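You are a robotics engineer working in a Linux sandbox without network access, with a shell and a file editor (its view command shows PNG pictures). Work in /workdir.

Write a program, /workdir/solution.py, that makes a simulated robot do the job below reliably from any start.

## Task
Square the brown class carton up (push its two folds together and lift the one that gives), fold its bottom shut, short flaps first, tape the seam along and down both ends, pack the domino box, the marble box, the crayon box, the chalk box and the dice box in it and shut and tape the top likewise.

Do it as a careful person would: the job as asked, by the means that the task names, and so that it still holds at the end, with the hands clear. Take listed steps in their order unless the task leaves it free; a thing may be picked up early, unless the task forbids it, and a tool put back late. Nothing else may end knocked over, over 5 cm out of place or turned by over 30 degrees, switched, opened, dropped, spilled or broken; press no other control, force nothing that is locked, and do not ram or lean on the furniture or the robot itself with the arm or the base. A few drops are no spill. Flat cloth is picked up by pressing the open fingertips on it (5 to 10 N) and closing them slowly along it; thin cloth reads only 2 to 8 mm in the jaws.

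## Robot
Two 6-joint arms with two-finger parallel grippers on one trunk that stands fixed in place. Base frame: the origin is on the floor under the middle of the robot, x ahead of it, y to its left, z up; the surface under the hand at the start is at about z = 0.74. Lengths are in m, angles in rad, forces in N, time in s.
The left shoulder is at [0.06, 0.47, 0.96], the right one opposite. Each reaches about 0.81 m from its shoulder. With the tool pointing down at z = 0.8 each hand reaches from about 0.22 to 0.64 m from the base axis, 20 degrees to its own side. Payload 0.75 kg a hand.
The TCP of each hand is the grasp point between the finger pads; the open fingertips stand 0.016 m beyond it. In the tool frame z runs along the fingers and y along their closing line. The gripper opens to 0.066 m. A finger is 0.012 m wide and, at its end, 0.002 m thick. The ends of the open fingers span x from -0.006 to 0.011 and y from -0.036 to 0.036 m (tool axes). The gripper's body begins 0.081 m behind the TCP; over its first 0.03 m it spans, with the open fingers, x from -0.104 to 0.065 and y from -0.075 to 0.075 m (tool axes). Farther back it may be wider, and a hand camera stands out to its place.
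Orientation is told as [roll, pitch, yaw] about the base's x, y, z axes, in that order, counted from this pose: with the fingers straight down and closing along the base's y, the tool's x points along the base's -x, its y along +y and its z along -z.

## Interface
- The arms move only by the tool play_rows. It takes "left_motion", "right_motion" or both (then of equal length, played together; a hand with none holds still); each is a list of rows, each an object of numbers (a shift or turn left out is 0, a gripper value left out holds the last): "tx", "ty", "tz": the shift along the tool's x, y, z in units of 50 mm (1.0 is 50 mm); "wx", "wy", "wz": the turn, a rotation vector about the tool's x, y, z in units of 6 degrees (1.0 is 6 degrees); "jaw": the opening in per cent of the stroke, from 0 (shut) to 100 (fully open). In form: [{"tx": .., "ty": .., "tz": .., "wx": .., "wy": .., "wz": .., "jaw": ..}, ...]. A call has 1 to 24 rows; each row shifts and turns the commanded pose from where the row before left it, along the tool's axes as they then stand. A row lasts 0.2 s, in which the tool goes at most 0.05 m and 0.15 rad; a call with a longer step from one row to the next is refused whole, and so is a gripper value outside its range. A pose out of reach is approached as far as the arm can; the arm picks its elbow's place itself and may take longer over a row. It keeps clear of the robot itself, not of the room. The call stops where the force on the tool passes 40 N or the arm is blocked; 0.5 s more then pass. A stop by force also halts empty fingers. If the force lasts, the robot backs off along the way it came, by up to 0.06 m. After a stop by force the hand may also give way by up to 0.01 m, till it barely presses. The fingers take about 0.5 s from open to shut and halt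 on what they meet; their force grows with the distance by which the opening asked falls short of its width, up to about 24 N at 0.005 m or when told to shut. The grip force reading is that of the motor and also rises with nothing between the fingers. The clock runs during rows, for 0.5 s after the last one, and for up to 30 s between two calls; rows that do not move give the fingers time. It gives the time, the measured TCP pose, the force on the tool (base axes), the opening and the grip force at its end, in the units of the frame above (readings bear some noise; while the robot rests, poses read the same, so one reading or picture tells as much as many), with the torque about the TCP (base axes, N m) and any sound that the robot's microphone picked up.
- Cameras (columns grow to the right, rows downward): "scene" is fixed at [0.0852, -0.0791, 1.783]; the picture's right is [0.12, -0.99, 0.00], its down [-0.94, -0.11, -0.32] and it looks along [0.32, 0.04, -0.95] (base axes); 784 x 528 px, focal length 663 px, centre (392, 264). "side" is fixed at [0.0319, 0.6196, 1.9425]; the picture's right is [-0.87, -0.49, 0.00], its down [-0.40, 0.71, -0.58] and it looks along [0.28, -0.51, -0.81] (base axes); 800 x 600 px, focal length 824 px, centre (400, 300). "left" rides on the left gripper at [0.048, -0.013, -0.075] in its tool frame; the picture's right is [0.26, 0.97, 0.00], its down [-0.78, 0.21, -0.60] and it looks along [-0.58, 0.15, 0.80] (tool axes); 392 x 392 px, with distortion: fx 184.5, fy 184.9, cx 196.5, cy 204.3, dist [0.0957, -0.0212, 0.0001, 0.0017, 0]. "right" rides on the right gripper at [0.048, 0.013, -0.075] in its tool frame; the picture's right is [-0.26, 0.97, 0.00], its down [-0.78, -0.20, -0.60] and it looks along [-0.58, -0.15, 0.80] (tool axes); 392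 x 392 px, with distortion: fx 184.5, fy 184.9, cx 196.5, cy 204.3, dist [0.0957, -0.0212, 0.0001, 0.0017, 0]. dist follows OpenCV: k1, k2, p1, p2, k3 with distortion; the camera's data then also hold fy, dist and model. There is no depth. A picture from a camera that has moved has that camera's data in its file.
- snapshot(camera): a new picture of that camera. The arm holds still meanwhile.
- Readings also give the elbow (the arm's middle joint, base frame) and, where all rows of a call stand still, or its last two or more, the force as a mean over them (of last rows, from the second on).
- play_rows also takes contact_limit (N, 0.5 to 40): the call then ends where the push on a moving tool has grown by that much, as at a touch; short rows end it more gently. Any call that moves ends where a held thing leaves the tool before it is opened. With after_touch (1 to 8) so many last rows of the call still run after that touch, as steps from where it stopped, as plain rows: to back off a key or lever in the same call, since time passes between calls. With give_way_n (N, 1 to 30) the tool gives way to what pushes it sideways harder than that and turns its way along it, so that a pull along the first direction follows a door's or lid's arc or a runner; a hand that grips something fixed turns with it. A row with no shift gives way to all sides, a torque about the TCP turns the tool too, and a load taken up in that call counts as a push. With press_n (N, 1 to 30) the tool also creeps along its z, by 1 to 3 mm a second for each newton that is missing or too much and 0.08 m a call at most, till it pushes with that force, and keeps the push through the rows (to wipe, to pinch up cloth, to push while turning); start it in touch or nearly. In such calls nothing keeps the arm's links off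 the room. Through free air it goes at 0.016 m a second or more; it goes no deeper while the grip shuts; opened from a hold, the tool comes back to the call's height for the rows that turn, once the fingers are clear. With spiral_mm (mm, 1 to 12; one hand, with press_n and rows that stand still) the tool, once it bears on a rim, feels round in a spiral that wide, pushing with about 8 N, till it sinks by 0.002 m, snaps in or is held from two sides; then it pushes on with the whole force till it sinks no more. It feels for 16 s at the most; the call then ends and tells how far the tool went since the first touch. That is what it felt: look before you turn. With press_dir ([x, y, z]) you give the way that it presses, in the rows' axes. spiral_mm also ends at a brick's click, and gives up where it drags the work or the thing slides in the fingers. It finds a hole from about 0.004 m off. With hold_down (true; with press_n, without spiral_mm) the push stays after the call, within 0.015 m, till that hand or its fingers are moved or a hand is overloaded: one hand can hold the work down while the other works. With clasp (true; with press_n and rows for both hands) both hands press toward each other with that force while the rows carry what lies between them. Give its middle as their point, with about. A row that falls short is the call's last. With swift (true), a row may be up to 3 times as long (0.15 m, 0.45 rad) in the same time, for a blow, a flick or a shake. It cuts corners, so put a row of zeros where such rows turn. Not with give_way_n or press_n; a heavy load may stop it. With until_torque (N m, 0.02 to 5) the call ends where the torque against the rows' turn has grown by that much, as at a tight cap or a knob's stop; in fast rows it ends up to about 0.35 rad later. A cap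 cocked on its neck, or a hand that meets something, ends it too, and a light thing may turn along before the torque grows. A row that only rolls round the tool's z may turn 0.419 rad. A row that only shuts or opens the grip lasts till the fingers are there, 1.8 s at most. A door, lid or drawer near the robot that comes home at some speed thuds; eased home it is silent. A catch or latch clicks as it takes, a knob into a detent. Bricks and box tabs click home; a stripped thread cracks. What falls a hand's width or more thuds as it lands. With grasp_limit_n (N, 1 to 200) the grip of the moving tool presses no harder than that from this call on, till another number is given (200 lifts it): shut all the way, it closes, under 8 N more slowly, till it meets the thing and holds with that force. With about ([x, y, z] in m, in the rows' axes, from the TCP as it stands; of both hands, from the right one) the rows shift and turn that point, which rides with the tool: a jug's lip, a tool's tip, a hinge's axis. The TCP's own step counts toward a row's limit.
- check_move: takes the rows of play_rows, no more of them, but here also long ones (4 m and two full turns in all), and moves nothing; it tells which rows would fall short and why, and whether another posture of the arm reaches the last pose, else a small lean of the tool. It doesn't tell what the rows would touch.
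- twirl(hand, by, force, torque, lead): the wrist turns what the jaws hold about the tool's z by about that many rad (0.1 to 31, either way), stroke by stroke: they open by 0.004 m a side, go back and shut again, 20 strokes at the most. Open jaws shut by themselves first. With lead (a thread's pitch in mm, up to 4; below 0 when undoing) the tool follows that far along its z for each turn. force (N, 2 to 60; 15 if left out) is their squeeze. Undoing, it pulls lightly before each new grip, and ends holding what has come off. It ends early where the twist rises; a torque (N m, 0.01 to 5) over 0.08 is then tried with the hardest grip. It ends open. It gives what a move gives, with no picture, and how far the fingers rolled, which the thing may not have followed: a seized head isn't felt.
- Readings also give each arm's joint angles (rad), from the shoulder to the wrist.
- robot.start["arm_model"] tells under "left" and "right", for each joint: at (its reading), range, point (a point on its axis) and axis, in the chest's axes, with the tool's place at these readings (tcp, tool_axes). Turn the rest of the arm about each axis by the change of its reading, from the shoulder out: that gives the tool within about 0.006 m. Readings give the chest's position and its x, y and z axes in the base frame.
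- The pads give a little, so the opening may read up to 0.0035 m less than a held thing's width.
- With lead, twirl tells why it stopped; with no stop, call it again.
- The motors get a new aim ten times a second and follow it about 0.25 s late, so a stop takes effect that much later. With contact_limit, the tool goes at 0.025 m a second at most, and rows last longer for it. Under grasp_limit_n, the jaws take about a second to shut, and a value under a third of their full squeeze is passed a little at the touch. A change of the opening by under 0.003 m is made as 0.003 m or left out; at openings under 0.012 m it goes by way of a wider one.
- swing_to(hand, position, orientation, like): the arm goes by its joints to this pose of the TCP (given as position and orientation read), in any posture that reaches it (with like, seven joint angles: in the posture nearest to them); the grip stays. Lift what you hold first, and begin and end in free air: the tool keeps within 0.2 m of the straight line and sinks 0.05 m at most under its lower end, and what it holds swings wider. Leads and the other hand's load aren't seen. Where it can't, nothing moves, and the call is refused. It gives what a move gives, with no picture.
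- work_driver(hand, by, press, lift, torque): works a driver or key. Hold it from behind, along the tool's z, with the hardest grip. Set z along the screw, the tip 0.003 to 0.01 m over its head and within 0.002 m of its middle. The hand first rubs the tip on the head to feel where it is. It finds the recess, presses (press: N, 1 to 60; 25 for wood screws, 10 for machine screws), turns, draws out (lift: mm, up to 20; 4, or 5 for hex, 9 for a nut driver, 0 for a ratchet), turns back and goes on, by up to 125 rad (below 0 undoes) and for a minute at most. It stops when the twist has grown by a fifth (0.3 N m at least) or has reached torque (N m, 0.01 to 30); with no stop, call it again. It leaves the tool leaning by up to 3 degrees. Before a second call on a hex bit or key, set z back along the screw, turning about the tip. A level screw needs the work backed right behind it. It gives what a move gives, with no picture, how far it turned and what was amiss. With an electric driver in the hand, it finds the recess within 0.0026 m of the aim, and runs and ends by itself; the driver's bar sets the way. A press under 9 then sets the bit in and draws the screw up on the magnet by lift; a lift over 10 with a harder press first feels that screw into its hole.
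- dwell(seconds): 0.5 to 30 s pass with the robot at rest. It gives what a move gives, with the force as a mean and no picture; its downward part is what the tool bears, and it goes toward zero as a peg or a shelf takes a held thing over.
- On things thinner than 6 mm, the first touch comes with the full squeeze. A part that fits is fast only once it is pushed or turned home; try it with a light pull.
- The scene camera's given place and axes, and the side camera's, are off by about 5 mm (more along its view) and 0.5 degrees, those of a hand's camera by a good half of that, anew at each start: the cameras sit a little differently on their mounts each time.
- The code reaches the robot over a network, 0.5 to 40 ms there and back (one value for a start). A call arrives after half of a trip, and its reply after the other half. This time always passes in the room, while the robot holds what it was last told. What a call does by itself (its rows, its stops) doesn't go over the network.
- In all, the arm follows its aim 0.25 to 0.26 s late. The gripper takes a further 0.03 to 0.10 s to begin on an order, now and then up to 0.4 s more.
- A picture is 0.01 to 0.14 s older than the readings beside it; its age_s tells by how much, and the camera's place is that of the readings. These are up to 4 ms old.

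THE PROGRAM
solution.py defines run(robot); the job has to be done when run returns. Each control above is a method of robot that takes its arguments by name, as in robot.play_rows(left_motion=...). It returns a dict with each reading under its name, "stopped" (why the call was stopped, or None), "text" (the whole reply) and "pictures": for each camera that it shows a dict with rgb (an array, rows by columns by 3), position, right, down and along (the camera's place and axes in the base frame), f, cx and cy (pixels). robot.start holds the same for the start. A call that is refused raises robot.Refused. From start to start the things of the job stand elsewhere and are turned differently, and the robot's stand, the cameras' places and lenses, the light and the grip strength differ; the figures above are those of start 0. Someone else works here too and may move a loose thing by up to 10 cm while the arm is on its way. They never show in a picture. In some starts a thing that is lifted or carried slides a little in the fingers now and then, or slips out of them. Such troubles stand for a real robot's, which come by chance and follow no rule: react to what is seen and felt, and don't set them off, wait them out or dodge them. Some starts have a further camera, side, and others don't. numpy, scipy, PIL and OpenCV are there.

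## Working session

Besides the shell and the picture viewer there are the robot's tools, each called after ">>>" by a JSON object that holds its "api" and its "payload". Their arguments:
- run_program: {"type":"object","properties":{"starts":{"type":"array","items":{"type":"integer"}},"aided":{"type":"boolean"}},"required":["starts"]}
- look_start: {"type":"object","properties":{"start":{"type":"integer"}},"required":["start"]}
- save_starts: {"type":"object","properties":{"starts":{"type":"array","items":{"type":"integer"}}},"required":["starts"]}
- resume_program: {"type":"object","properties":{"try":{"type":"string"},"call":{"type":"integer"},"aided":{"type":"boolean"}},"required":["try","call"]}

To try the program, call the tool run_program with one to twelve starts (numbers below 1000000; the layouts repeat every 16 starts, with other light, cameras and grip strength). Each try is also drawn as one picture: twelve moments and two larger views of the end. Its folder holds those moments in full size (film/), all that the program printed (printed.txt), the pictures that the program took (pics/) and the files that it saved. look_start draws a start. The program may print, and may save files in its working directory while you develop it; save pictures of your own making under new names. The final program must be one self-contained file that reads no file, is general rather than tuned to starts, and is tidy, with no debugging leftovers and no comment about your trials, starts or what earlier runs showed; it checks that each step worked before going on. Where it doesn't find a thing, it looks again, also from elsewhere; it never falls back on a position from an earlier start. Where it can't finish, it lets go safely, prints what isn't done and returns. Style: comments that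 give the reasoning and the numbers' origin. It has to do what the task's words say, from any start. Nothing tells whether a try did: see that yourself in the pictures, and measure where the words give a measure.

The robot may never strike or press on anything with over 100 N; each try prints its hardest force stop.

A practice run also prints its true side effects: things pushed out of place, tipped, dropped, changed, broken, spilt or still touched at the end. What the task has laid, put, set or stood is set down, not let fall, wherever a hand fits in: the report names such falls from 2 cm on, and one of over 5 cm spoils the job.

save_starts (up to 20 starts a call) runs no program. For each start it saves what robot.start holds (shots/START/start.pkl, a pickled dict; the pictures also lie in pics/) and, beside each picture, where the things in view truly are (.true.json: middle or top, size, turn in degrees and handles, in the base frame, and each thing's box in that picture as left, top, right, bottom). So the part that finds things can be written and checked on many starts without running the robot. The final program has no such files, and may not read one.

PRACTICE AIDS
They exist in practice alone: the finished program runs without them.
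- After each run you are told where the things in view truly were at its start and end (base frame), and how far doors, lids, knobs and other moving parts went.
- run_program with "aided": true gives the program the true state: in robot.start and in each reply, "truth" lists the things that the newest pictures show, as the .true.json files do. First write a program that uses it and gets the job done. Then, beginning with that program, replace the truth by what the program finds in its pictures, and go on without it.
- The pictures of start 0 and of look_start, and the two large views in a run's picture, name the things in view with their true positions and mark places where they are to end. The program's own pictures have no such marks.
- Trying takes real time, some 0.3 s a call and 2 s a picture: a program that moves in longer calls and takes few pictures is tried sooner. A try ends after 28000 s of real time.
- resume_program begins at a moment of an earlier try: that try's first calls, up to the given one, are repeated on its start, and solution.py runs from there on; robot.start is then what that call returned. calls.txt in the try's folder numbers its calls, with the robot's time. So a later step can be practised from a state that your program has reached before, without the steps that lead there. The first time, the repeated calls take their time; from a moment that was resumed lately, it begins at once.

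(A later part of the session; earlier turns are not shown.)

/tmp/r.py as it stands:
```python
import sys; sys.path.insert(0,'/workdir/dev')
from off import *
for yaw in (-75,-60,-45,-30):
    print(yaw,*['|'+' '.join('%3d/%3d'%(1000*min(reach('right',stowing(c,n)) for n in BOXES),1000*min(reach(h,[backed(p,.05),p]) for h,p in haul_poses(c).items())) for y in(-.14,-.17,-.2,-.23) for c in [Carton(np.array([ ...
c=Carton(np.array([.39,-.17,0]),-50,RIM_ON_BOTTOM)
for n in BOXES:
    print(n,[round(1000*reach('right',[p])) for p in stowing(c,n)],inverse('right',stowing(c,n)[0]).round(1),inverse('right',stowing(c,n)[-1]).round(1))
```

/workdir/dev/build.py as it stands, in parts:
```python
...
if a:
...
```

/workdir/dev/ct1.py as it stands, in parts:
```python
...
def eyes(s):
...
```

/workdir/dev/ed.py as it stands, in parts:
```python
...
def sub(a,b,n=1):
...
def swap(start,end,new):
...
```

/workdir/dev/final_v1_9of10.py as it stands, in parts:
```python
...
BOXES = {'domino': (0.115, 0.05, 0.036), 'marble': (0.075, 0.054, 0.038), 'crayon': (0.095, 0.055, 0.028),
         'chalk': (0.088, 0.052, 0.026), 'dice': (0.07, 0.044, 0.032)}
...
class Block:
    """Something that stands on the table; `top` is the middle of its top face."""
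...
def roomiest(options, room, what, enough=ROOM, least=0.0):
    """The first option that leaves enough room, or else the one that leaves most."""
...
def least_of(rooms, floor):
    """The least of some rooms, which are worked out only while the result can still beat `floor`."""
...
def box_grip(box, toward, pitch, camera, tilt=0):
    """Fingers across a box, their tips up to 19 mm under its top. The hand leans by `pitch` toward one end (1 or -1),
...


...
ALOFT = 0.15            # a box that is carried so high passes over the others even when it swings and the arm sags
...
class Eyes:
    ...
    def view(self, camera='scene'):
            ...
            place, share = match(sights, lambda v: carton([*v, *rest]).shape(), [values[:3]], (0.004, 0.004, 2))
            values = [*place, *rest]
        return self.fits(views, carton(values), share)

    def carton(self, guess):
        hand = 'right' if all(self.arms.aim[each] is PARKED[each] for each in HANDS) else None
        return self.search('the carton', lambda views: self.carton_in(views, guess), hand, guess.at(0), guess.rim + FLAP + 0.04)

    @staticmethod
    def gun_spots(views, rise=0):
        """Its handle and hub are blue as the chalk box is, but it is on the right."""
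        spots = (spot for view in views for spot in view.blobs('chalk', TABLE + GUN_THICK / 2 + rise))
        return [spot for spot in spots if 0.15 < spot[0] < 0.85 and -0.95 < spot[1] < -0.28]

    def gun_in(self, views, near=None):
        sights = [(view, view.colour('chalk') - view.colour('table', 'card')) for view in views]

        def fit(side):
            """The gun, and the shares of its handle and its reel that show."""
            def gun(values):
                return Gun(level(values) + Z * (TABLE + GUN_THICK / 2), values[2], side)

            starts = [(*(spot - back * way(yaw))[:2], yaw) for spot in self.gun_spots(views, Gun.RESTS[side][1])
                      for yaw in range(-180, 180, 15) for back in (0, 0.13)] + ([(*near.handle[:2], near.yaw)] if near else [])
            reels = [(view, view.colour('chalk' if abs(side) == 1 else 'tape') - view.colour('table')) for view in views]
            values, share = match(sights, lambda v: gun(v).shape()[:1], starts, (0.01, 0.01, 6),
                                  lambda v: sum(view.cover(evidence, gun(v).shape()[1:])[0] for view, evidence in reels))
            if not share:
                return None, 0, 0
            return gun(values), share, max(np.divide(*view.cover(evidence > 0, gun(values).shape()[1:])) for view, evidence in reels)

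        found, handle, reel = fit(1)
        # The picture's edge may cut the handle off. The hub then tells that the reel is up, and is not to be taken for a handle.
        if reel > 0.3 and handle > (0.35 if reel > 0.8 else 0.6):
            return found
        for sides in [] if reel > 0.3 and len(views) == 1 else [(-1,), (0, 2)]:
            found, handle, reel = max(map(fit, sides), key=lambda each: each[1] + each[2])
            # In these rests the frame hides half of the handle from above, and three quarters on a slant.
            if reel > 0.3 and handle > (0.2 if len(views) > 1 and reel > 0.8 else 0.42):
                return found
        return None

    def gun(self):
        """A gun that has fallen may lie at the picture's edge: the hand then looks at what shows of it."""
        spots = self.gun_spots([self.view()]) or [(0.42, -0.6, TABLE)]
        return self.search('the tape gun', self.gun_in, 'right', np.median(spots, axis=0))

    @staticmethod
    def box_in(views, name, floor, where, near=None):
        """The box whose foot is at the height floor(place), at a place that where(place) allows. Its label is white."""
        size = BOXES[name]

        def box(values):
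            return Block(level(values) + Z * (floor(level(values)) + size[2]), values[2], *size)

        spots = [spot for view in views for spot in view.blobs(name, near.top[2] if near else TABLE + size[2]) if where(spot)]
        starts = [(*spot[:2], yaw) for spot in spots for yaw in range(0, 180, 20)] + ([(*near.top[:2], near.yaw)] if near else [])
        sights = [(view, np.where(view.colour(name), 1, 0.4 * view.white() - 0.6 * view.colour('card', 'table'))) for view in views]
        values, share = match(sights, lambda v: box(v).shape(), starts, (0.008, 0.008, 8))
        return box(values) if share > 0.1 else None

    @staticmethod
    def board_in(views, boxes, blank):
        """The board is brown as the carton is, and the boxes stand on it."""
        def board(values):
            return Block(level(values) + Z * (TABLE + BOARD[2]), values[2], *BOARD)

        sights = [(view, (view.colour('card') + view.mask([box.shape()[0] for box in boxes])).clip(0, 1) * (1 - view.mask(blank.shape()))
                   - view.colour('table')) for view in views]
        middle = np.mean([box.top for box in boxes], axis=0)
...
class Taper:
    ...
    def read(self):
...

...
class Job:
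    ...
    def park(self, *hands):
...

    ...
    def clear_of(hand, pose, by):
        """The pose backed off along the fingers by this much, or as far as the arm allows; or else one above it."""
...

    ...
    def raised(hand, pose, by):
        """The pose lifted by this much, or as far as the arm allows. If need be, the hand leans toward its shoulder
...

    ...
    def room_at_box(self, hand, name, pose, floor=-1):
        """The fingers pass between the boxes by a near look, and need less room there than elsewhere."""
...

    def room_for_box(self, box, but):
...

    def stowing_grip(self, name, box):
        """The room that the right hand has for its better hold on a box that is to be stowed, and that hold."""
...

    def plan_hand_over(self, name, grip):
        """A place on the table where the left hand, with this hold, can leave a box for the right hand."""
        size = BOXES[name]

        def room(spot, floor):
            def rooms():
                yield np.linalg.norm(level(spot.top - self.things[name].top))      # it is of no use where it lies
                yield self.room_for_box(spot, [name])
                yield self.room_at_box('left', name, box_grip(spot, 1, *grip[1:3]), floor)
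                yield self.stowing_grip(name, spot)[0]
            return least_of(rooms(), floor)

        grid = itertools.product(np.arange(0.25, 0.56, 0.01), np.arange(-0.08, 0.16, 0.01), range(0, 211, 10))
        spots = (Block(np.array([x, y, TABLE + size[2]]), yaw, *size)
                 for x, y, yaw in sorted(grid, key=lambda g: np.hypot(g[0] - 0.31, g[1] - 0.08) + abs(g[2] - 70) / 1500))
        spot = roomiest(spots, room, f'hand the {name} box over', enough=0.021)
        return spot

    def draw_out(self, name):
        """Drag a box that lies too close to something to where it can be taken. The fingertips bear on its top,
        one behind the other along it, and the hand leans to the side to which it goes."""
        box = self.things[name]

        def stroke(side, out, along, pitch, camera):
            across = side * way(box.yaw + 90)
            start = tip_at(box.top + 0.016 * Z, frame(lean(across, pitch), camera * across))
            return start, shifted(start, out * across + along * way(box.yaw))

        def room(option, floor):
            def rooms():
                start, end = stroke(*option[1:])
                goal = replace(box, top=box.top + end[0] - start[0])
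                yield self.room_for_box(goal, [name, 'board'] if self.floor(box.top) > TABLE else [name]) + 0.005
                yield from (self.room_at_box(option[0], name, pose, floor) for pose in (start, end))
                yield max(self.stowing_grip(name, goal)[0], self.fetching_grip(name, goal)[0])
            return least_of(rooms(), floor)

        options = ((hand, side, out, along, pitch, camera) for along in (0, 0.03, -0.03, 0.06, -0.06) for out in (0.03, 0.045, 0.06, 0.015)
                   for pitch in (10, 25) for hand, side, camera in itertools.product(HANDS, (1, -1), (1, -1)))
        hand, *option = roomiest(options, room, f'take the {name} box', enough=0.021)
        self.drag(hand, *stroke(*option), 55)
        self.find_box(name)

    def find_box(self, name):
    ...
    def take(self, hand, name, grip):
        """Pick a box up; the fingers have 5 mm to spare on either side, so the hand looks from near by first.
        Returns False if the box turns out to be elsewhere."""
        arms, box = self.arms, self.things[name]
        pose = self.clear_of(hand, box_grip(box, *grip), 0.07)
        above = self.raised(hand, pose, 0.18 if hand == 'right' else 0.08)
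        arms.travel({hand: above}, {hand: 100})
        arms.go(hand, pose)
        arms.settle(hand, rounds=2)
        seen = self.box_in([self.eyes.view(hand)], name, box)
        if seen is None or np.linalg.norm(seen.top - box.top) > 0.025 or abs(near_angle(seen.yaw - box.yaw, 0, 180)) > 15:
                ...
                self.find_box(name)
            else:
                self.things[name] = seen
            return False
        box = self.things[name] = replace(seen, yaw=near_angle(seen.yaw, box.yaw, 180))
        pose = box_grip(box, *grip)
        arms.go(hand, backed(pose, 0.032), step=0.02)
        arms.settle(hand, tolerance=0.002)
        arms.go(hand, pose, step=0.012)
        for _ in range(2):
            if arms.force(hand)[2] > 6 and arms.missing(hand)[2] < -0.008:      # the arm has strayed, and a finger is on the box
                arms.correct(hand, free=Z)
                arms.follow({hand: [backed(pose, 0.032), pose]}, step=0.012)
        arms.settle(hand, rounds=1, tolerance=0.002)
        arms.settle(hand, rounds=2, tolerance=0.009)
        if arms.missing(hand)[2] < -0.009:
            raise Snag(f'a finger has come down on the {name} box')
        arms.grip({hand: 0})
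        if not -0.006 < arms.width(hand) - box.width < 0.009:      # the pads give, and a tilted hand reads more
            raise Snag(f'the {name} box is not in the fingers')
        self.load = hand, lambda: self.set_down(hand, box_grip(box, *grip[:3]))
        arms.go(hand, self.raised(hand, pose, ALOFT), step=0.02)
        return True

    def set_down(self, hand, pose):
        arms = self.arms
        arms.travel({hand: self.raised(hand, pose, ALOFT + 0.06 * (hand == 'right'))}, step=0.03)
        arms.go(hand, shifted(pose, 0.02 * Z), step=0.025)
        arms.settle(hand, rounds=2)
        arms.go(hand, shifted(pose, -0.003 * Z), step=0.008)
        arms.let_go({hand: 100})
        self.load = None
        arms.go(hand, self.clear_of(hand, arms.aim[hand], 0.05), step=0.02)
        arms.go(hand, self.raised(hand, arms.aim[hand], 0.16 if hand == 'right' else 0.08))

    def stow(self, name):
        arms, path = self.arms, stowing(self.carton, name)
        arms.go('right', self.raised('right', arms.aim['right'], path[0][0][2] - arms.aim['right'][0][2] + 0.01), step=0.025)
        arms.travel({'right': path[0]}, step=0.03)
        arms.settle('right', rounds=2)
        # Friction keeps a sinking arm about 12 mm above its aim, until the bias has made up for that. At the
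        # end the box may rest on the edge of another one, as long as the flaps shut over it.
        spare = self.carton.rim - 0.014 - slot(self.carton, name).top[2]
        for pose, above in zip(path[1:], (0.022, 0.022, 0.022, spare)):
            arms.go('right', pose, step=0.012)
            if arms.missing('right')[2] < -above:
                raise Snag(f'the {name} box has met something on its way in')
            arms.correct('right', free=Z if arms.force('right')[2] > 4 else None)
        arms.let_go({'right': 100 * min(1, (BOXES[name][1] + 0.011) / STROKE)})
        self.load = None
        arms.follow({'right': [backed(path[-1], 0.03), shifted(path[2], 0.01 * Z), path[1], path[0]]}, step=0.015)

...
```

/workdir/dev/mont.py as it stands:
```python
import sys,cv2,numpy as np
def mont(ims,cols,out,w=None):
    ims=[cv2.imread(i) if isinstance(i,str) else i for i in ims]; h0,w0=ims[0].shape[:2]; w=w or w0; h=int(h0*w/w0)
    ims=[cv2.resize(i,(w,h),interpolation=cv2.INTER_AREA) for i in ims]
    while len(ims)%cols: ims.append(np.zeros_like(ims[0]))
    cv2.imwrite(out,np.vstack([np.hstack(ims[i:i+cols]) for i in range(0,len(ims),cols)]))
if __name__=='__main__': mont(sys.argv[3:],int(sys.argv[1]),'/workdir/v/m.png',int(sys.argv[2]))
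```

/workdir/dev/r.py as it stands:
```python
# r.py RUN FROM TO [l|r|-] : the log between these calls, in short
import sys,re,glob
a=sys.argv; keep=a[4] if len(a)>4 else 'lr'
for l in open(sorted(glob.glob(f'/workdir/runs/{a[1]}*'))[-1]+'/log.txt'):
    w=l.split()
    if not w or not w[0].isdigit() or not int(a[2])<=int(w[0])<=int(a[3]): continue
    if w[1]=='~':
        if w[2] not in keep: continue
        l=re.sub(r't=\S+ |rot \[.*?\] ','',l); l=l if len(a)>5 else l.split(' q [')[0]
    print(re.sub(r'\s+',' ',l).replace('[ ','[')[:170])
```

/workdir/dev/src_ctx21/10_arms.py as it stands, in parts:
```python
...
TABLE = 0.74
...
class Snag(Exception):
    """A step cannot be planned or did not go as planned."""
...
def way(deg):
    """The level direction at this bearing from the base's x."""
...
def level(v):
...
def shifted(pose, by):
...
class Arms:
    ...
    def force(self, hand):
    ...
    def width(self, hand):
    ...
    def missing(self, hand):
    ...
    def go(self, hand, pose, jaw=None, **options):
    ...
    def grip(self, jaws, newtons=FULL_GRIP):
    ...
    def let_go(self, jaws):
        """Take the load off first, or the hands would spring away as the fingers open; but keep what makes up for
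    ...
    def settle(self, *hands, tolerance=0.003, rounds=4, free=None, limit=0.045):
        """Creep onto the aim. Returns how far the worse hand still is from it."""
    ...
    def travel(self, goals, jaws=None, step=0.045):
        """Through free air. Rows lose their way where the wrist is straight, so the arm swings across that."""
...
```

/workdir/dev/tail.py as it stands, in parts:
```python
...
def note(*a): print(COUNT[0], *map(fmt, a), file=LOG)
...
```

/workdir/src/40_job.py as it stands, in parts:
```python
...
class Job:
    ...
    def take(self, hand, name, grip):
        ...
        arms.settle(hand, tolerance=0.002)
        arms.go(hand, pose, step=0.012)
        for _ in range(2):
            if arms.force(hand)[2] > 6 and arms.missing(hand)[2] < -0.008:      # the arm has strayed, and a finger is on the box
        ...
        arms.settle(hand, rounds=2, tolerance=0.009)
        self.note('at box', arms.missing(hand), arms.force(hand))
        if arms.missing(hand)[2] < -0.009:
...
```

```bash
cd /workdir; grep -n "#### step 1[01]" runs/135_start87/log.txt; A=$(grep "#### step 10" runs/135_start87/log.txt | cut -d' ' -f1); python3 dev/r.py 135_start87 $A $((A+85)) l x | cut -c1-190
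```

```text
939:600 #### step 10 pack the crayon box t=1045
1132:751 #### step 11 pack the chalk box t=1282
600 fit C(0.368,-0.161 y-46.6 c90 L0 R-3 N-10 F-13) 0.815 0.038 
600 #### step 10 pack the crayon box t=1045 
600 bench C(0.370,-0.162 y-47.0 c90 L0 R0 N0 F0) 0.025 
600 room 0.025 0.008 
600 box chalk [0.529 0.202 76. ] 0.379 
600 box dice [0.533 0.339 72. ] 0.374 
600 box crayon [0.617 0.311 68. ] 0.447 
600 hand over crayon (-1 25 -1 8) [0.32 0.1 0.768] 40 0.021 
601 ~ l at [0.586 0.284 0.91 ] miss [7 -2 6] bias [0 0 0] F [-4 2 -1] w 0.0660 q [0.5 0.7 1. -0.5 1.4 -1.3] 
602 ~ l at [0.589 0.283 0.834] miss [4 -1 2] bias [0 0 0] F [0 0 1] w 0.0660 q [0.5 0.8 1.1 -0.5 1.2 -1.2] 
603 ~ l at [0.589 0.284 0.831] miss [3 -2 4] bias [3 -1 1] F [-3 2 1] w 0.0660 q [0.5 0.8 1.1 -0.5 1.2 -1.2] 
604 ~ l at [0.591 0.283 0.832] miss [2 -1 4] bias [6 -3 5] F [-2 2 0] w 0.0660 q [0.5 0.8 1.1 -0.5 1.2 -1.2] 
605 box crayon [0.61 0.31 68. ] 0.440 
606 ~ l at [0.598 0.292 0.804] miss [-1 1 -2] bias [6 -3 5] F [0 -1 1] w 0.0660 q [0.5 0.9 1.1 -0.5 1.1 -1.2] 
607 ~ l at [0.598 0.293 0.8 ] miss [-1 0 1] bias [5 -1 3] F [-2 0 2] w 0.0660 q [0.5 0.9 1.1 -0.5 1.1 -1.2] 
608 ~ l at [0.608 0.294 0.782] miss [-2 10 -9] bias [5 -1 3] F [-1 0 1] w 0.0660 q [0.5 0.9 1.1 -0.5 1. -1.2] 
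609 ~ l at [0.607 0.306 0.772] miss [-1 -2 1] bias [3 7 -5] F [-1 -2 8] w 0.0656 q [0.4 0.9 1.1 -0.5 1. -1.2] 
609 at box [-0.001 -0.002 0.001] [-1.2 -1.8 7.7] 
610 ~ l at [0.605 0.308 0.769] miss [1 -4 3] bias [3 7 -5] F [-5 -1 8] w 0.0282 q [0.4 0.9 1.1 -0.5 1.1 -1.2] 
610 SNAG pack the crayon box the crayon box is not in the fingers take:2368 < get_box:2416 < pack:2431 
611 == snag t=1059 None l miss [1 -4 3] F [-5 -1 8] w 0.0282 
612 ~ l at [0.604 0.308 0.769] miss [1 0 0] bias [0 0 0] F [6 -1 7] w 0.0279 q [0.4 0.9 1.1 -0.5 1. -1.2] 
613 ~ l at [0.603 0.308 0.769] miss [1 0 0] bias [0 0 0] F [1 0 6] w 0.0394 q [0.4 0.9 1.1 -0.5 1. -1.2] 
614 ~ l at [0.59 0.3 0.808] miss [5 -2 18] bias [0 0 0] F [4 -1 -2] w 0.0401 q [0.5 0.9 1.1 -0.5 1.1 -1.2] 
615 ~ l at [0.589 0.301 1.029] miss [1 -1 21] bias [0 0 0] F [0 -1 -1] w 0.0401 q [0.5 0.6 1. -0.5 1.4 -1.4] 
616 ~ l at [0.219 0.549 1.12 ] miss [1 1 0] bias [0 0 0] F [1 0 1] w 0.0660 q [-0.5 -0.6 1.9 -0. 1.8 -0.5] 
617 fit C(0.368,-0.161 y-46.5 c90 L0 R-3 N-10 F-13) 0.816 0.038 
617 bench C(0.370,-0.162 y-47.0 c90 L0 R0 N0 F0) 0.025 
617 room 0.024 0.008 
617 box chalk [0.533 0.204 76. ] 0.373 
617 box dice [0.539 0.339 72. ] 0.372 
617 box crayon [0.615 0.326 46.5 ] 0.639 
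617 hand over crayon (-1 25 -1 -8) [0.32 0.1 0.768] 40 0.021 
619 ~ l at [0.591 0.292 0.909] miss [7 0 7] bias [0 0 0] F [-4 2 0] w 0.0660 q [0.5 0.8 0.9 -0.5 1.5 -1.8] 
620 ~ l at [0.592 0.292 0.83 ] miss [6 0 5] bias [0 0 0] F [-1 1 0] w 0.0660 q [0.5 0.9 1. -0.5 1.3 -1.8] 
621 ~ l at [0.596 0.294 0.833] miss [2 -1 2] bias [5 0 4] F [-4 2 1] w 0.0660 q [0.5 0.9 1. -0.5 1.3 -1.7] 
622 ~ l at [0.597 0.293 0.835] miss [1 -1 1] bias [6 -1 5] F [-4 2 1] w 0.0660 q [0.5 0.9 1. -0.5 1.3 -1.8] 
623 box crayon [0.607 0.329 52. ] 0.587 
624 ~ l at [0.598 0.311 0.8 ] miss [1 -2 1] bias [6 -1 5] F [-2 0 1] w 0.0660 q [0.4 1. 1. -0.5 1.3 -1.7] 
625 ~ l at [0.599 0.31 0.8 ] miss [0 -1 1] bias [7 -2 6] F [-1 0 0] w 0.0660 q [0.4 1. 1. -0.5 1.3 -1.7] 
626 ~ l at [0.606 0.321 0.775] miss [-2 1 -3] bias [7 -2 6] F [1 0 1] w 0.0660 q [0.4 1. 1. -0.5 1.2 -1.7] 
627 ~ l at [0.606 0.322 0.773] miss [-2 0 -1] bias [6 -2 4] F [-1 0 1] w 0.0660 q [0.4 1. 1. -0.5 1.2 -1.7] 
627 at box [-0.002 -0. -0.001] [-0.8 0.4 1.1] 
628 ~ l at [0.606 0.322 0.773] miss [-1 0 -1] bias [6 -2 4] F [-2 1 2] w 0.0289 q [0.4 1. 1. -0.5 1.2 -1.7] 
628 SNAG pack the crayon box the crayon box is not in the fingers take:2368 < get_box:2416 < pack:2431 
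629 == snag t=1086 None l miss [-1 0 -1] F [-2 1 2] w 0.0289 
630 ~ l at [0.605 0.322 0.772] miss [1 0 1] bias [0 0 0] F [5 -2 6] w 0.0289 q [0.4 1. 1. -0.5 1.2 -1.6] 
631 ~ l at [0.603 0.323 0.771] miss [3 -1 2] bias [0 0 0] F [0 0 0] w 0.0408 q [0.4 1. 1. -0.5 1.2 -1.6] 
632 ~ l at [0.589 0.316 0.805] miss [9 -5 23] bias [0 0 0] F [2 -1 -2] w 0.0408 q [0.4 0.9 1. -0.5 1.3 -1.7] 
633 ~ l at [0.587 0.315 1.029] miss [1 1 21] bias [0 0 0] F [0 0 -2] w 0.0408 q [0.5 0.7 0.8 -0.5 1.6 -1.8] 
635 ~ l at [0.218 0.551 1.121] miss [2 -1 -1] bias [0 0 0] F [1 0 1] w 0.0660 q [-0.5 -0.6 1.9 -0. 1.8 -0.5] 
636 fit C(0.368,-0.161 y-46.5 c90 L0 R-3 N-10 F-13) 0.815 0.038 
636 bench C(0.370,-0.162 y-47.0 c90 L0 R0 N0 F0) 0.025 
636 room 0.024 0.008 
636 box chalk [0.533 0.204 74. ] 0.376 
636 box dice [0.539 0.339 72. ] 0.370 
636 box crayon [0.607 0.328 40. ] 0.605 
636 hand over crayon (-1 25 -1 -8) [0.32 0.1 0.768] 40 0.021 
638 ~ l at [0.579 0.299 0.909] miss [7 -2 6] bias [0 0 0] F [-4 2 0] w 0.0660 q [0.5 0.7 1.1 -0.5 1.4 -1.9] 
639 ~ l at [0.581 0.298 0.833] miss [5 -1 3] bias [0 0 0] F [0 0 0] w 0.0660 q [0.5 0.8 1.2 -0.5 1.2 -1.8] 
640 ~ l at [0.583 0.298 0.831] miss [4 -2 4] bias [4 -1 2] F [-4 2 1] w 0.0660 q [0.5 0.8 1.1 -0.5 1.2 -1.8] 
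641 ~ l at [0.585 0.297 0.833] miss [1 -1 2] bias [7 -2 6] F [-3 1 0] w 0.0660 q [0.5 0.8 1.1 -0.5 1.2 -1.8] 
642 box crayon [0.6 0.337 52. ] 0.581 
643 ~ l at [0.592 0.317 0.802] miss [0 0 -1] bias [7 -2 6] F [-4 1 1] w 0.0660 q [0.4 0.9 1.1 -0.5 1.2 -1.7] 
644 ~ l at [0.599 0.327 0.78 ] miss [-2 4 -7] bias [7 -2 6] F [-1 -1 6] w 0.0656 q [0.4 1. 1.1 -0.5 1.2 -1.6] 
645 ~ l at [0.599 0.327 0.778] miss [-2 4 -6] bias [5 1 0] F [1 -2 8] w 0.0656 q [0.4 1. 1.1 -0.5 1.2 -1.7] 
645 at box [-0.002 0.004 -0.006] [0.6 -2. 7.5] 
646 ~ l at [0.598 0.33 0.773] miss [-1 1 -1] bias [5 1 0] F [-2 1 3] w 0.0289 q [0.4 1. 1. -0.5 1.2 -1.6] 
646 SNAG pack the crayon box the crayon box is not in the fingers take:2368 < get_box:2416 < pack:2431 
647 == snag t=1114 None l miss [-1 1 -1] F [-2 1 3] w 0.0289 
648 ~ l at [0.598 0.33 0.772] miss [0 -1 1] bias [0 0 0] F [7 -3 7] w 0.0289 q [0.4 1. 1.1 -0.5 1.2 -1.6] 
649 ~ l at [0.595 0.331 0.77 ] miss [3 -1 3] bias [0 0 0] F [5 -2 6] w 0.0411 q [0.4 1. 1.1 -0.5 1.2 -1.6] 
650 ~ l at [0.583 0.323 0.805] miss [8 -4 21] bias [0 0 0] F [3 -1 -2] w 0.0408 q [0.4 0.9 1.1 -0.5 1.3 -1.7] 
651 ~ l at [0.581 0.323 1.029] miss [2 0 21] bias [0 0 0] F [1 0 -1] w 0.0408 q [0.5 0.6 0.9 -0.5 1.6 -1.8] 
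653 ~ l at [0.218 0.55 1.12 ] miss [2 0 0] bias [0 0 0] F [0 1 0] w 0.0660 q [-0.5 -0.6 1.9 -0. 1.8 -0.5] 
654 fit C(0.368,-0.161 y-46.5 c90 L0 R-3 N-10 F-13) 0.816 0.039 
654 bench C(0.370,-0.162 y-47.0 c90 L0 R0 N0 F0) 0.025 
654 room 0.024 0.008 
654 box chalk [0.533 0.202 74. ] 0.381 
654 box dice [0.534 0.339 73.5 ] 0.390 
654 box crayon [0.596 0.332 40. ] 0.590 
654 hand over crayon (-1 15 -1 -15) [0.32 0.1 0.768] 40 0.021 
656 ~ l at [0.586 0.302 0.914] miss [6 -1 7] bias [0 0 0] F [-4 2 0] w 0.0660 q [0.4 0.9 0.6 -0.4 1.7 -2.1] 
657 ~ l at [0.588 0.302 0.839] miss [4 -1 2] bias [0 0 0] F [0 0 1] w 0.0660 q [0.4 1. 0.8 -0.3 1.5 -2. ] 
658 ~ l at [0.59 0.301 0.836] miss [3 0 5] bias [3 -1 2] F [-4 2 0] w 0.0660 q [0.4 1. 0.8 -0.3 1.5 -2. ] 
659 ~ l at [0.593 0.3 0.84 ] miss [0 1 1] bias [6 -1 5] F [-5 2 -1] w 0.0660 q [0.4 1. 0.8 -0.3 1.5 -2. ] 
660 box crayon [0.583 0.339 50. ] 0.593 
661 ~ l at [0.585 0.322 0.807] miss [-1 -1 -1] bias [6 -1 5] F [-4 1 0] w 0.0660 q [0.4 1. 0.9 -0.3 1.5 -1.9] 
662 ~ l at [0.587 0.326 0.789] miss [-4 7 -14] bias [6 -1 5] F [4 -4 14] w 0.0660 q [0.4 1. 0.9 -0.3 1.4 -1.8] 
663 ~ l at [0.583 0.333 0.789] miss [0 0 -14] bias [2 5 5] F [1 -4 17] w 0.0660 q [0.4 1. 0.9 -0.3 1.4 -1.8] 
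664 ~ l at [0.584 0.332 0.789] miss [-1 1 -14] bias [3 5 5] F [2 -4 16] w 0.0660 q [0.4 1. 0.9 -0.3 1.4 -1.8] 
665 ~ l at [0.589 0.33 0.79 ] miss [-6 2 -14] bias [2 5 -6] F [3 -5 22] w 0.0660 q [0.4 1. 0.9 -0.3 1.4 -1.8] 
666 ~ l at [0.589 0.331 0.79 ] miss [-6 2 -14] bias [-3 7 -17] F [2 -3 26] w 0.0660 q [0.4 1. 0.9 -0.3 1.4 -1.8] 
667 ~ l at [0.59 0.331 0.789] miss [-6 2 -14] bias [-7 9 -28] F [2 -2 33] w 0.0660 q [0.4 1. 0.9 -0.3 1.4 -1.8] 
667 at box [-0.006 0.002 -0.014] [1.9 -2.5 33.4] 
667 SNAG pack the crayon box a finger has come down on the crayon box take:2365 < get_box:2416 < pack:2431 
668 == snag t=1146 None l miss [-6 2 -14] F [2 -2 33] w 0.0660 
669 ~ l at [0.588 0.331 0.789] miss [2 -1 0] bias [0 0 0] F [4 -2 9] w 0.0660 q [0.4 1. 0.9 -0.4 1.4 -1.8] 
670 ~ l at [0.587 0.331 0.789] miss [2 -1 0] bias [0 0 0] F [5 -2 11] w 0.0660 q [0.4 1. 0.9 -0.4 1.4 -1.8] 
671 ~ l at [0.578 0.325 0.825] miss [9 -5 22] bias [0 0 0] F [0 0 -1] w 0.0660 q [0.4 1. 0.9 -0.3 1.5 -1.9] 
672 ~ l at [0.577 0.324 1.03 ] miss [1 1 20] bias [0 0 0] F [2 -1 -1] w 0.0660 q [0.4 0.5 0.9 -0.4 1.5 -1.8] 
674 ~ l at [0.218 0.55 1.12 ] miss [2 0 0] bias [0 0 0] F [2 -1 1] w 0.0660 q [-0.5 -0.6 1.9 -0. 1.8 -0.5] 
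675 fit C(0.368,-0.161 y-46.5 c90 L0 R-3 N-10 F-13) 0.815 0.039 
675 bench C(0.370,-0.162 y-47.0 c90 L0 R0 N0 F0) 0.025 
675 room 0.024 0.008 
675 box chalk [0.533 0.203 74. ] 0.383 
675 box dice [0.533 0.342 74. ] 0.381 
675 box crayon [0.595 0.332 40. ] 0.591 
675 hand over crayon (-1 15 -1 -15) [0.32 0.1 0.768] 40 0.021 
677 ~ l at [0.586 0.3 0.917] miss [5 1 4] bias [0 0 0] F [0 -1 1] w 0.0660 q [0.4 0.9 0.6 -0.3 1.7 -2.1] 
678 ~ l at [0.587 0.301 0.839] miss [4 0 2] bias [0 0 0] F [1 0 2] w 0.0660 q [0.4 1. 0.8 -0.4 1.5 -2. ] 
679 ~ l at [0.589 0.301 0.836] miss [3 0 4] bias [4 0 1] F [-5 2 0] w 0.0660 q [0.4 1. 0.8 -0.3 1.5 -2. ] 
680 ~ l at [0.591 0.3 0.84 ] miss [0 1 1] bias [6 0 5] F [-4 2 0] w 0.0660 q [0.4 1. 0.8 -0.3 1.5 -2. ] 
681 box crayon [0.581 0.341 59.5 ] 0.587 
682 ~ l at [0.593 0.3 0.915] miss [-1 1 6] bias [6 0 5] F [-4 1 1] w 0.0660 q [0.4 1. 0.5 -0.4 1.8 -2.1] 
684 ~ l at [0.218 0.549 1.119] miss [2 1 1] bias [0 0 0] F [2 1 2] w 0.0660 q [-0.5 -0.6 1.9 -0. 1.8 -0.5] 
684 draw out left [1, 0.045, 0.06, 10, 1] 0.009 
685 ~ l at [0.554 0.355 0.912] miss [8 -2 5] bias [0 0 0] F [-2 0 0] w 0.0360 q [0.2 0.5 1.4 0.1 1.1 -0.3] 
```

```bash
cd /workdir && python3 - <<'E'
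exec(open('/workdir/dev/ed.py').read())
swap("    def plan_hand_over(self, name, grip):", "    def draw_out(self, name):", '''    @staticmethod
    def spots(name):
        """Places for a box on the table between the hands, the handiest first."""
        grid = itertools.product(np.arange(0.25, 0.56, 0.01), np.arange(-0.08, 0.16, 0.01), range(0, 211, 10))
        return (Block(np.array([x, y, TABLE + BOXES[name][2]]), yaw, *BOXES[name])
                for x, y, yaw in sorted(grid, key=lambda g: np.hypot(g[0] - 0.31, g[1] - 0.08) + abs(g[2] - 70) / 1500))

    def plan_hand_over(self, name, grip):
        """A place on the table where the left hand, with this hold, can leave a box for the right hand."""
        def room(spot, floor):
            def rooms():
                yield np.linalg.norm(level(spot.top - self.things[name].top))      # it is of no use where it lies
                yield self.room_for_box(spot, [name])
                yield self.room_at_box('left', name, box_grip(spot, 1, *grip[1:3]), floor)
                yield self.stowing_grip(name, spot)[0]
            return least_of(rooms(), floor)

        spot = roomiest(self.spots(name), room, f'hand the {name} box over', enough=0.021)
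        self.note('hand over', name, grip, spot.top, spot.yaw, room(spot, -1))
        return spot

    def lay_flat(self, hand, name, grip):
        """The box in the fingers is on its side. It is stood on a free part of the table, where a finger pushes it over,
        9 mm under its top: up to 20 mm of the way are the open finger's play, and after 26 mm more the box tips."""
        arms, (_, width, height) = self.arms, BOXES[name]

        def plan(spot, side):
            out = side * way(spot.yaw + 90)
            stood = replace(spot, top=spot.top - (width + height) / 2 * out)
            held = box_grip(stood, 1, *grip[1:3])
            pushing = shifted(held, (width - height + 0.01) * Z)
            return stood, held, pushing, shifted(pushing, 0.06 * out)

        def room(option, floor):
            def rooms():
                stood, *poses = plan(*option)
                yield from (self.room_for_box(box, [name]) for box in (option[0], stood))
                yield from (self.room_at_box(hand, name, pose, floor) for pose in poses)
            return least_of(rooms(), floor)

        spot, side = roomiest(((spot, side) for spot in self.spots(name) for side in (1, -1)), room, f'lay the {name} box flat', enough=0.015)
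        self.note('lay flat', spot.top, spot.yaw, side, room((spot, side), -1))
        _, held, pushing, pushed = plan(spot, side)
        self.lower(hand, held)
        self.things[name] = spot
        arms.go(hand, pushing, step=0.015)
        arms.settle(hand, rounds=2)
        arms.go(hand, pushed, step=0.008)
        self.note('shot', self.eyes.view(hand) and 0)
        self.rise_from_box(hand)
        self.park(hand)
        self.find_box(name)

''')
swap("    def set_down(self, hand, pose):", "    def stow(self, name):", '''    def lower(self, hand, pose):
        """Bring the box in the fingers down until it stands, and let go."""
        arms = self.arms
        arms.travel({hand: self.raised(hand, pose, ALOFT + 0.06 * (hand == 'right'))}, step=0.03)
        arms.go(hand, shifted(pose, 0.02 * Z), step=0.025)
        arms.settle(hand, rounds=2)
        arms.go(hand, shifted(pose, -0.003 * Z), step=0.008)
        arms.let_go({hand: 100})
        self.load = None

    def rise_from_box(self, hand):
        arms = self.arms
        arms.go(hand, self.clear_of(hand, arms.aim[hand], 0.05), step=0.02)
        arms.go(hand, self.raised(hand, arms.aim[hand], 0.16 if hand == 'right' else 0.08))

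    def set_down(self, hand, pose):
        self.lower(hand, pose)
        self.rise_from_box(hand)

''')
sub('''        if not -0.006 < arms.width(hand) - box.width < 0.009:      # the pads give, and a tilted hand reads more
            raise Snag(f'the {name} box is not in the fingers')
''','''        self.note('shot', self.eyes.view(hand) and 0)
        on_side = abs(arms.width(hand) - box.height) < 0.004
        if not (on_side or -0.006 < arms.width(hand) - box.width < 0.009):      # the pads give, and a tilted hand reads more
            raise Snag(f'the {name} box is not in the fingers')
''')
sub('''        arms.go(hand, self.raised(hand, pose, ALOFT), step=0.02)
        return True
''','''        arms.go(hand, self.raised(hand, pose, ALOFT), step=0.02)
        if on_side:
            self.lay_flat(hand, name, grip)
        return not on_side
''')
sub("        Returns False if the box turns out to be elsewhere.\"\"\"", "        Returns False if the box turns out to be elsewhere, or has had to be laid flat.\"\"\"")
sub('''        arms.go(hand, pose, step=0.012)
        for _ in range(2):
            if arms.force(hand)[2] > 6 and''','''        self.note('shot', self.eyes.view(hand) and 0)
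        arms.go(hand, pose, step=0.012)
        self.note('shot', self.eyes.view(hand) and 0)
        for _ in range(2):
            if arms.force(hand)[2] > 6 and''')
sub("        self.note('at box', arms.missing(hand), arms.force(hand))", "        self.note('shot', self.eyes.view(hand) and 0)\n        self.note('at box', arms.missing(hand), arms.force(hand))")
E
grep -n "    def lower\|def spots\|def lay_flat" src/*.py; grep -n "def settle" -A16 src/10_arms.py; grep -n "def correct" -A16 src/10_arms.py; python3 dev/build.py 135_start87 10 -l 11
```

```text
src/40_job.py:866:    def spots(name):
src/40_job.py:886:    def lay_flat(self, hand, name, grip):
src/40_job.py:995:    def lower(self, hand, pose):
295:    def settle(self, *hands, tolerance=0.003, rounds=4, free=None, limit=0.045):
296-        """Creep onto the aim. Returns how far the worse hand still is from it."""
297-        for done in range(rounds + 1):
298-            before = dict(self.bias)
299-            error = max([self.correct(hand, free, limit=limit) for hand in hands])
300-            if error < tolerance or done == rounds:
301-                self.bias = before
302-                return error
303-            self.follow({hand: [self.aim[hand]] for hand in hands}, step=0.01)
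304-
305-    def track(self, poses_at, values, pieces=1, step=0.012, free=None, limit=0.045):
306-        """Follow {hand: pose} = poses_at(value) through the values under load, correcting after each piece."""
307-        for piece in np.array_split(np.asarray(values, float), pieces):
308-            poses = [poses_at(value) for value in piece]
309-            self.follow({hand: [p[hand] for p in poses] for hand in poses[0]}, step=step)
310-            for hand in poses[0]:
311-                self.correct(hand, free, limit=limit)
282:    def correct(self, hand, free=None, gain=0.8, limit=0.045):
283-        """Add what is missing to the bias, but not along `free`, the way in which the hand bears on something."""
284-        shift, twist = self.bias[hand]
285-        error = self.missing(hand)
286-        if free is not None:
287-            error = error - free * (free @ error)
288-        shift = shift + gain * error
289-        off = Rotation.from_matrix(self.aim[hand][1] @ self.pose(hand)[1].T).as_rotvec()
290-        twist = (Rotation.from_rotvec(gain * off) * Rotation.from_matrix(twist)).as_rotvec()
291-        self.bias[hand] = (shift * min(1, limit / (np.linalg.norm(shift) + 1e-9)),
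292-                           Rotation.from_rotvec(twist * min(1, 0.12 / (np.linalg.norm(twist) + 1e-9))).as_matrix())
293-        return np.linalg.norm(error)
294-
295-    def settle(self, *hands, tolerance=0.003, rounds=4, free=None, limit=0.045):
296-        """Creep onto the aim. Returns how far the worse hand still is from it."""
297-        for done in range(rounds + 1):
298-            before = dict(self.bias)
resume 135_start87 call 600
```

>>> {"api": "resume_program", "payload": {"try": "135_start87", "call": 600}}

```text
start 87: the program ran to its end; ended at 1125 s after 58 calls; force stops 0; side effects: none; picture: runs/136_start87/film.png
truly, at the start (base frame, m): brown class carton middle [0.358, -0.093, 0.742], turned -81.0 degrees; domino box middle [0.428, 0.225, 0.767], turned -107.0 degrees; brown class carton inside top [0.314, -0.1, 0.828], turned -81.0 degrees; marble box middle [0.449, 0.358, 0.768], turned -114.0 degrees; crayon box middle [0.608, 0.298, 0.763], turned -112.0 degrees; chalk box middle [0.522, 0.191, 0.762], turned -105.0 degrees; dice box middle [0.527, 0.326, 0.765], turned -108.0 degrees; brown class carton left wall middle [0.353, -0.058, 0.749], turned to 2.0 degrees (shut 90.0, open 0.0); brown class carton front top flap middle [0.451, -0.079, 0.742], turned to 0.0 degrees (shut 90.0, open 0.0); brown class carton left top flap middle [0.442, -0.045, 0.749], turned to 0.0 degrees (shut 90.0, open 0.0); brown class carton back wall middle [0.384, -0.261, 0.752], turned to 178.0 degrees (shut 90.0, open 0.0); brown class carton front bottom flap middle [0.265, -0.107, 0.742], turned to 0.0 degrees (shut 90.0, open 0.0); brown class carton back top flap middle [0.476, -0.247, 0.752], turned to 0.0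 degrees (shut 90.0, open 0.0); brown class carton left bottom flap middle [0.264, -0.072, 0.749], turned to 0.0 degrees (shut 90.0, open 0.0); goods board middle [0.506, 0.263, 0.744], turned 160.0 degrees; brown class carton back bottom flap middle [0.291, -0.275, 0.752], turned to 0.0 degrees (shut 90.0, open 0.0)
truly, at the end (base frame, m): brown class carton middle [0.299, -0.227, 0.793], turned 133.0 degrees; domino box middle [0.303, -0.161, 0.765], turned -50.0 degrees; brown class carton inside top [0.362, -0.168, 0.748], turned 133.0 degrees; marble box middle [0.346, -0.085, 0.766], turned -48.0 degrees; crayon box middle [0.43, -0.179, 0.761], turned -47.0 degrees; chalk box middle [0.522, 0.191, 0.762], turned -105.0 degrees; dice box middle [0.527, 0.326, 0.765], turned -108.0 degrees
truly, parts that move: brown class carton left wall turns from 90 (shut) to 0 (open) degrees: 2 at the start, 2 to 135 on the way, 89.8 at the end; brown class carton front top flap turns from 90 (shut) to 0 (open) degrees: 0 at the start, -23.5 to 6.4 on the way, -8.4 at the end; brown class carton left top flap turns from 90 (shut) to 0 (open) degrees: 0 at the start, -0.8 to 0.1 on the way, -0.5 at the end; brown class carton back wall turns from 90 (shut) to 0 (open) degrees: 178 at the start, 45 to 178 on the way, 90.2 at the end; brown class carton front bottom flap turns from 90 (shut) to 0 (open) degrees: 0 at the start, -27.5 to 90.3 on the way, 90 at the end; brown class carton back top flap turns from 90 (shut) to 0 (open) degrees: 0 at the start, -33.1 to 17.5 on the way, -12.5 at the end; brown class carton left bottom flap turns from 90 (shut) to 0 (open) degrees: 0 at the start, -5.1 to 125.6 on the way, 89.8 at the end; brown class carton back bottom flap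 turns from 90 (shut) to 0 (open) degrees: 0 at the start, -30.5 to 90.3 on the way, 89.9 at the end
```

```bash
cd /workdir; python3 dev/r.py 136_start87 600 660 l x | cut -c1-150 | head -50; ls runs/136_start87/shots | grep jpg | tr '\n' ' '; python3 dev/mont.py 4 392 $(ls runs/136_start87/shots/*left.jpg | head -8)
```

```text
600 #### step 10 pack the crayon box t=1045 
600 bench C(0.370,-0.162 y-47.0 c90 L0 R0 N0 F0) 0.025 
600 room 0.025 0.008 
601 box chalk [0.529 0.202 76. ] 0.370 
601 box dice [0.533 0.339 72. ] 0.370 
601 box crayon [0.616 0.312 68.5 ] 0.442 
601 hand over crayon (-1 25 -1 8) [0.32 0.1 0.768] 40 0.021 
602 ~ l at [0.586 0.283 0.909] miss [7 -1 6] bias [0 0 0] F [-3 1 0] w 0.0660 q [0.5 0.7 1. -0.5 1.4 -1.3] 
603 ~ l at [0.588 0.282 0.834] miss [4 0 1] bias [0 0 0] F [0 -1 1] w 0.0660 q [0.5 0.8 1.1 -0.5 1.2 -1.2] 
604 ~ l at [0.591 0.282 0.83 ] miss [2 0 5] bias [3 0 1] F [1 0 1] w 0.0660 q [0.5 0.8 1.1 -0.5 1.2 -1.2] 
605 ~ l at [0.591 0.282 0.831] miss [1 -1 4] bias [5 0 5] F [-2 1 1] w 0.0660 q [0.5 0.8 1.1 -0.5 1.2 -1.2] 
606 box crayon [0.611 0.309 68. ] 0.438 
607 ~ l at [0.597 0.293 0.804] miss [0 0 -2] bias [5 0 5] F [0 0 2] w 0.0660 q [0.5 0.9 1.1 -0.5 1.1 -1.2] 
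608 ~ l at [0.598 0.293 0.802] miss [0 0 -1] bias [5 -1 3] F [1 0 0] w 0.0660 q [0.5 0.9 1.1 -0.5 1.1 -1.2] 
609 shot 0 
610 ~ l at [0.604 0.303 0.772] miss [3 0 1] bias [5 -1 3] F [-4 1 3] w 0.0660 q [0.4 0.9 1.1 -0.5 1. -1.2] 
611 shot 0 
612 ~ l at [0.606 0.303 0.772] miss [0 0 1] bias [7 -1 4] F [-5 2 3] w 0.0660 q [0.4 0.9 1.1 -0.5 1. -1.2] 
613 shot 0 
613 at box [0. 0. 0.001] [-4.6 1.7 3.1] 
614 ~ l at [0.607 0.303 0.772] miss [-1 0 0] bias [7 -1 4] F [-4 1 2] w 0.0561 q [0.4 0.9 1.1 -0.5 1. -1.2] 
615 shot 0 
616 ~ l at [0.607 0.303 0.901] miss [-1 0 22] bias [7 -1 4] F [0 0 -4] w 0.0561 q [0.4 0.8 0.9 -0.5 1.4 -1.4] 
618 ~ l at [0.324 0.107 0.899] miss [1 -3 14] bias [0 0 0] F [1 -2 -2] w 0.0561 q [0.8 0.4 1.5 0.4 1.3 1.3] 
619 ~ l at [0.324 0.106 0.781] miss [2 -2 2] bias [0 0 0] F [0 0 0] w 0.0561 q [0.8 0.6 1.7 0.5 1. 1.1] 
620 ~ l at [0.324 0.106 0.781] miss [1 -2 2] bias [1 -2 2] F [-1 1 0] w 0.0561 q [0.8 0.6 1.7 0.5 1. 1.1] 
621 ~ l at [0.324 0.106 0.782] miss [2 -1 2] bias [2 -3 4] F [-2 2 0] w 0.0561 q [0.8 0.6 1.7 0.5 1. 1.1] 
622 ~ l at [0.322 0.105 0.763] miss [3 -1 -3] bias [2 -3 4] F [-2 5 8] w 0.0554 q [0.8 0.7 1.6 0.6 0.9 1.1] 
623 ~ l at [0.322 0.105 0.763] miss [0 0 0] bias [0 0 4] F [2 -2 4] w 0.0554 q [0.8 0.7 1.6 0.6 0.9 1.1] 
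624 ~ l at [0.32 0.108 0.762] miss [3 -2 1] bias [0 0 4] F [1 -1 1] w 0.0660 q [0.8 0.7 1.7 0.5 0.9 1.1] 
625 ~ l at [0.331 0.123 0.797] miss [8 -4 11] bias [0 0 4] F [0 0 -2] w 0.0660 q [0.7 0.6 1.6 0.5 1.1 1.1] 
626 ~ l at [0.333 0.121 0.877] miss [7 -3 11] bias [0 0 4] F [1 0 -1] w 0.0660 q [0.7 0.5 1.6 0.5 1.2 1.2] 
627 ~ l at [0.219 0.548 1.12 ] miss [1 2 0] bias [0 0 0] F [2 0 0] w 0.0660 q [-0.5 -0.6 1.9 0. 1.8 -0.5] 
633 box crayon [0.318 0.107 43. ] 0.428 
636 shot 0 
638 shot 0 
639 shot 0 
639 at box [0. -0.001 -0.001] [-1.9 -4.2 0.6] 
641 shot 0 
647 stow [-0. -0. -0.009] [0.2 0. 0. ] 
648 stow [-0. -0.001 -0.002] [0.3 0.5 -0.1] 
649 stow [-0.001 -0. 0. ] [0.3 1.4 0.5] 
650 stow [-0.002 0. -0.001] [-0.6 1.1 -0.1] 
655 box crayon [0.437 -0.172 -47.625] 0.457 
655 packed [-0.004 -0.003 0. ] 
657 ~ l at [0.217 0.547 1.12 ] miss [3 3 0] bias [0 0 0] F [1 0 0] w 0.0660 q [-0.5 -0.6 1.9 0. 1.8 -0.5] 
658 fit C(0.368,-0.161 y-46.6 c90 L0 R-3 N-10 F-13) 0.727 0.041 
658 #### end 11 
0601_scene.jpg 0606_left.jpg 0609_left.jpg 0611_left.jpg 0613_left.jpg 0615_left.jpg 0633_right.jpg 0636_right.jpg 0638_right.jpg 0639_right.jpg 0641_right.jpg 0655_right.jpg 0658_scene.jpg 
```

View /workdir/v/m.png

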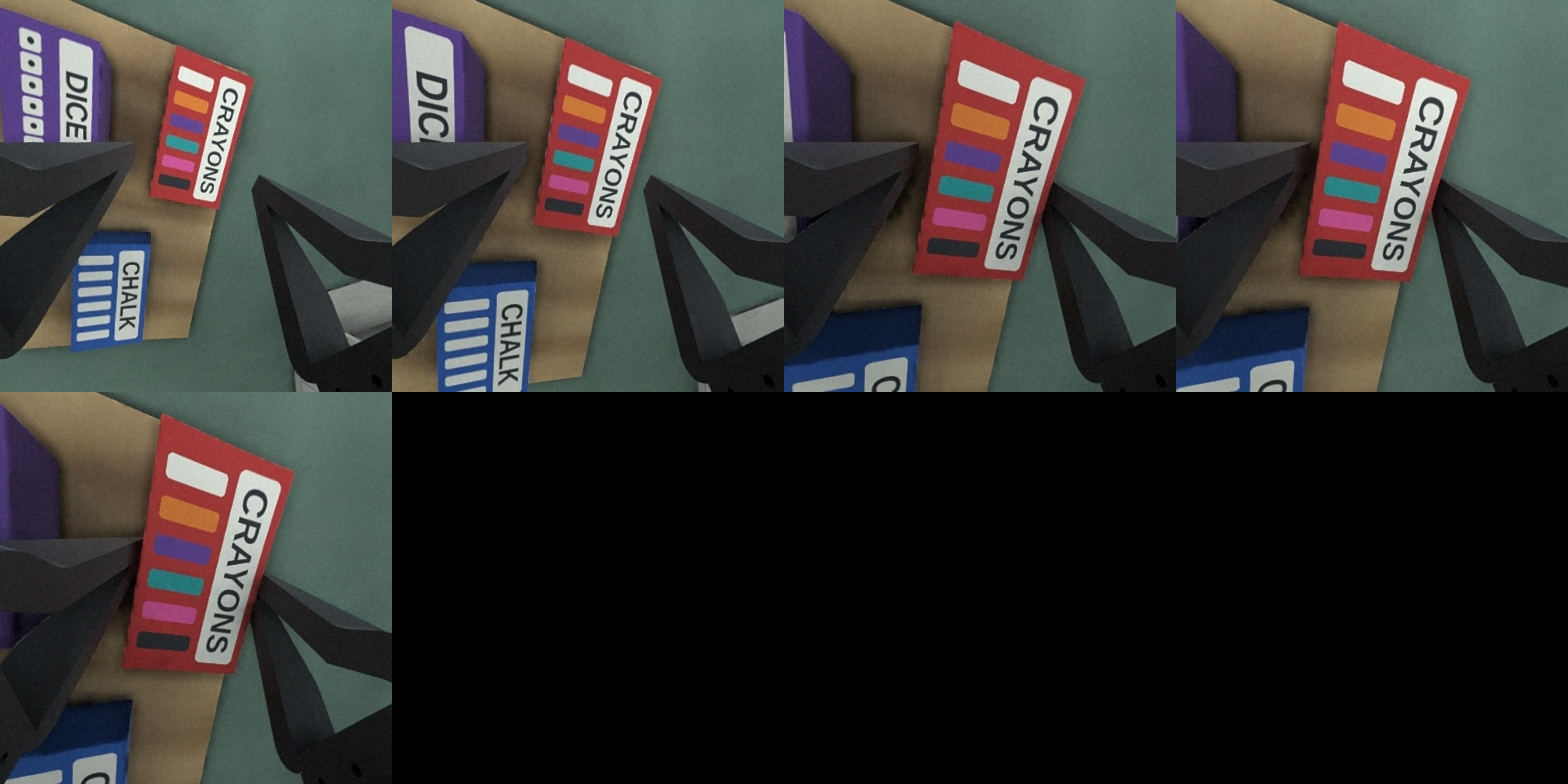

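```bash
cd /workdir && cp dev/exp.py dev/exp_old21.py && cat > dev/exp.py <<'E'


def stray(j, off=(0.003, -0.011, 0.009)):
    "the first descent onto a box strays as it did in the failed grip"
    go0 = j.arms.go; done = []
    def go(hand, pose, **k):
        if k.get('step') == 0.012 and not done and hand == 'left':
            done.append(1); go0(hand, shifted(pose, np.array(off)), **k); note('strayed', j.arms.force(hand)); j.eyes.view(hand)
            return go0(hand, pose, step=0.01)
        return go0(hand, pose, **k)
    j.arms.go = go
E
python3 dev/build.py 135_start87 10 -s "stray(j);j.persist('pack',lambda:j.pack('crayon'))"
```

```text
resume 135_start87 call 600
```

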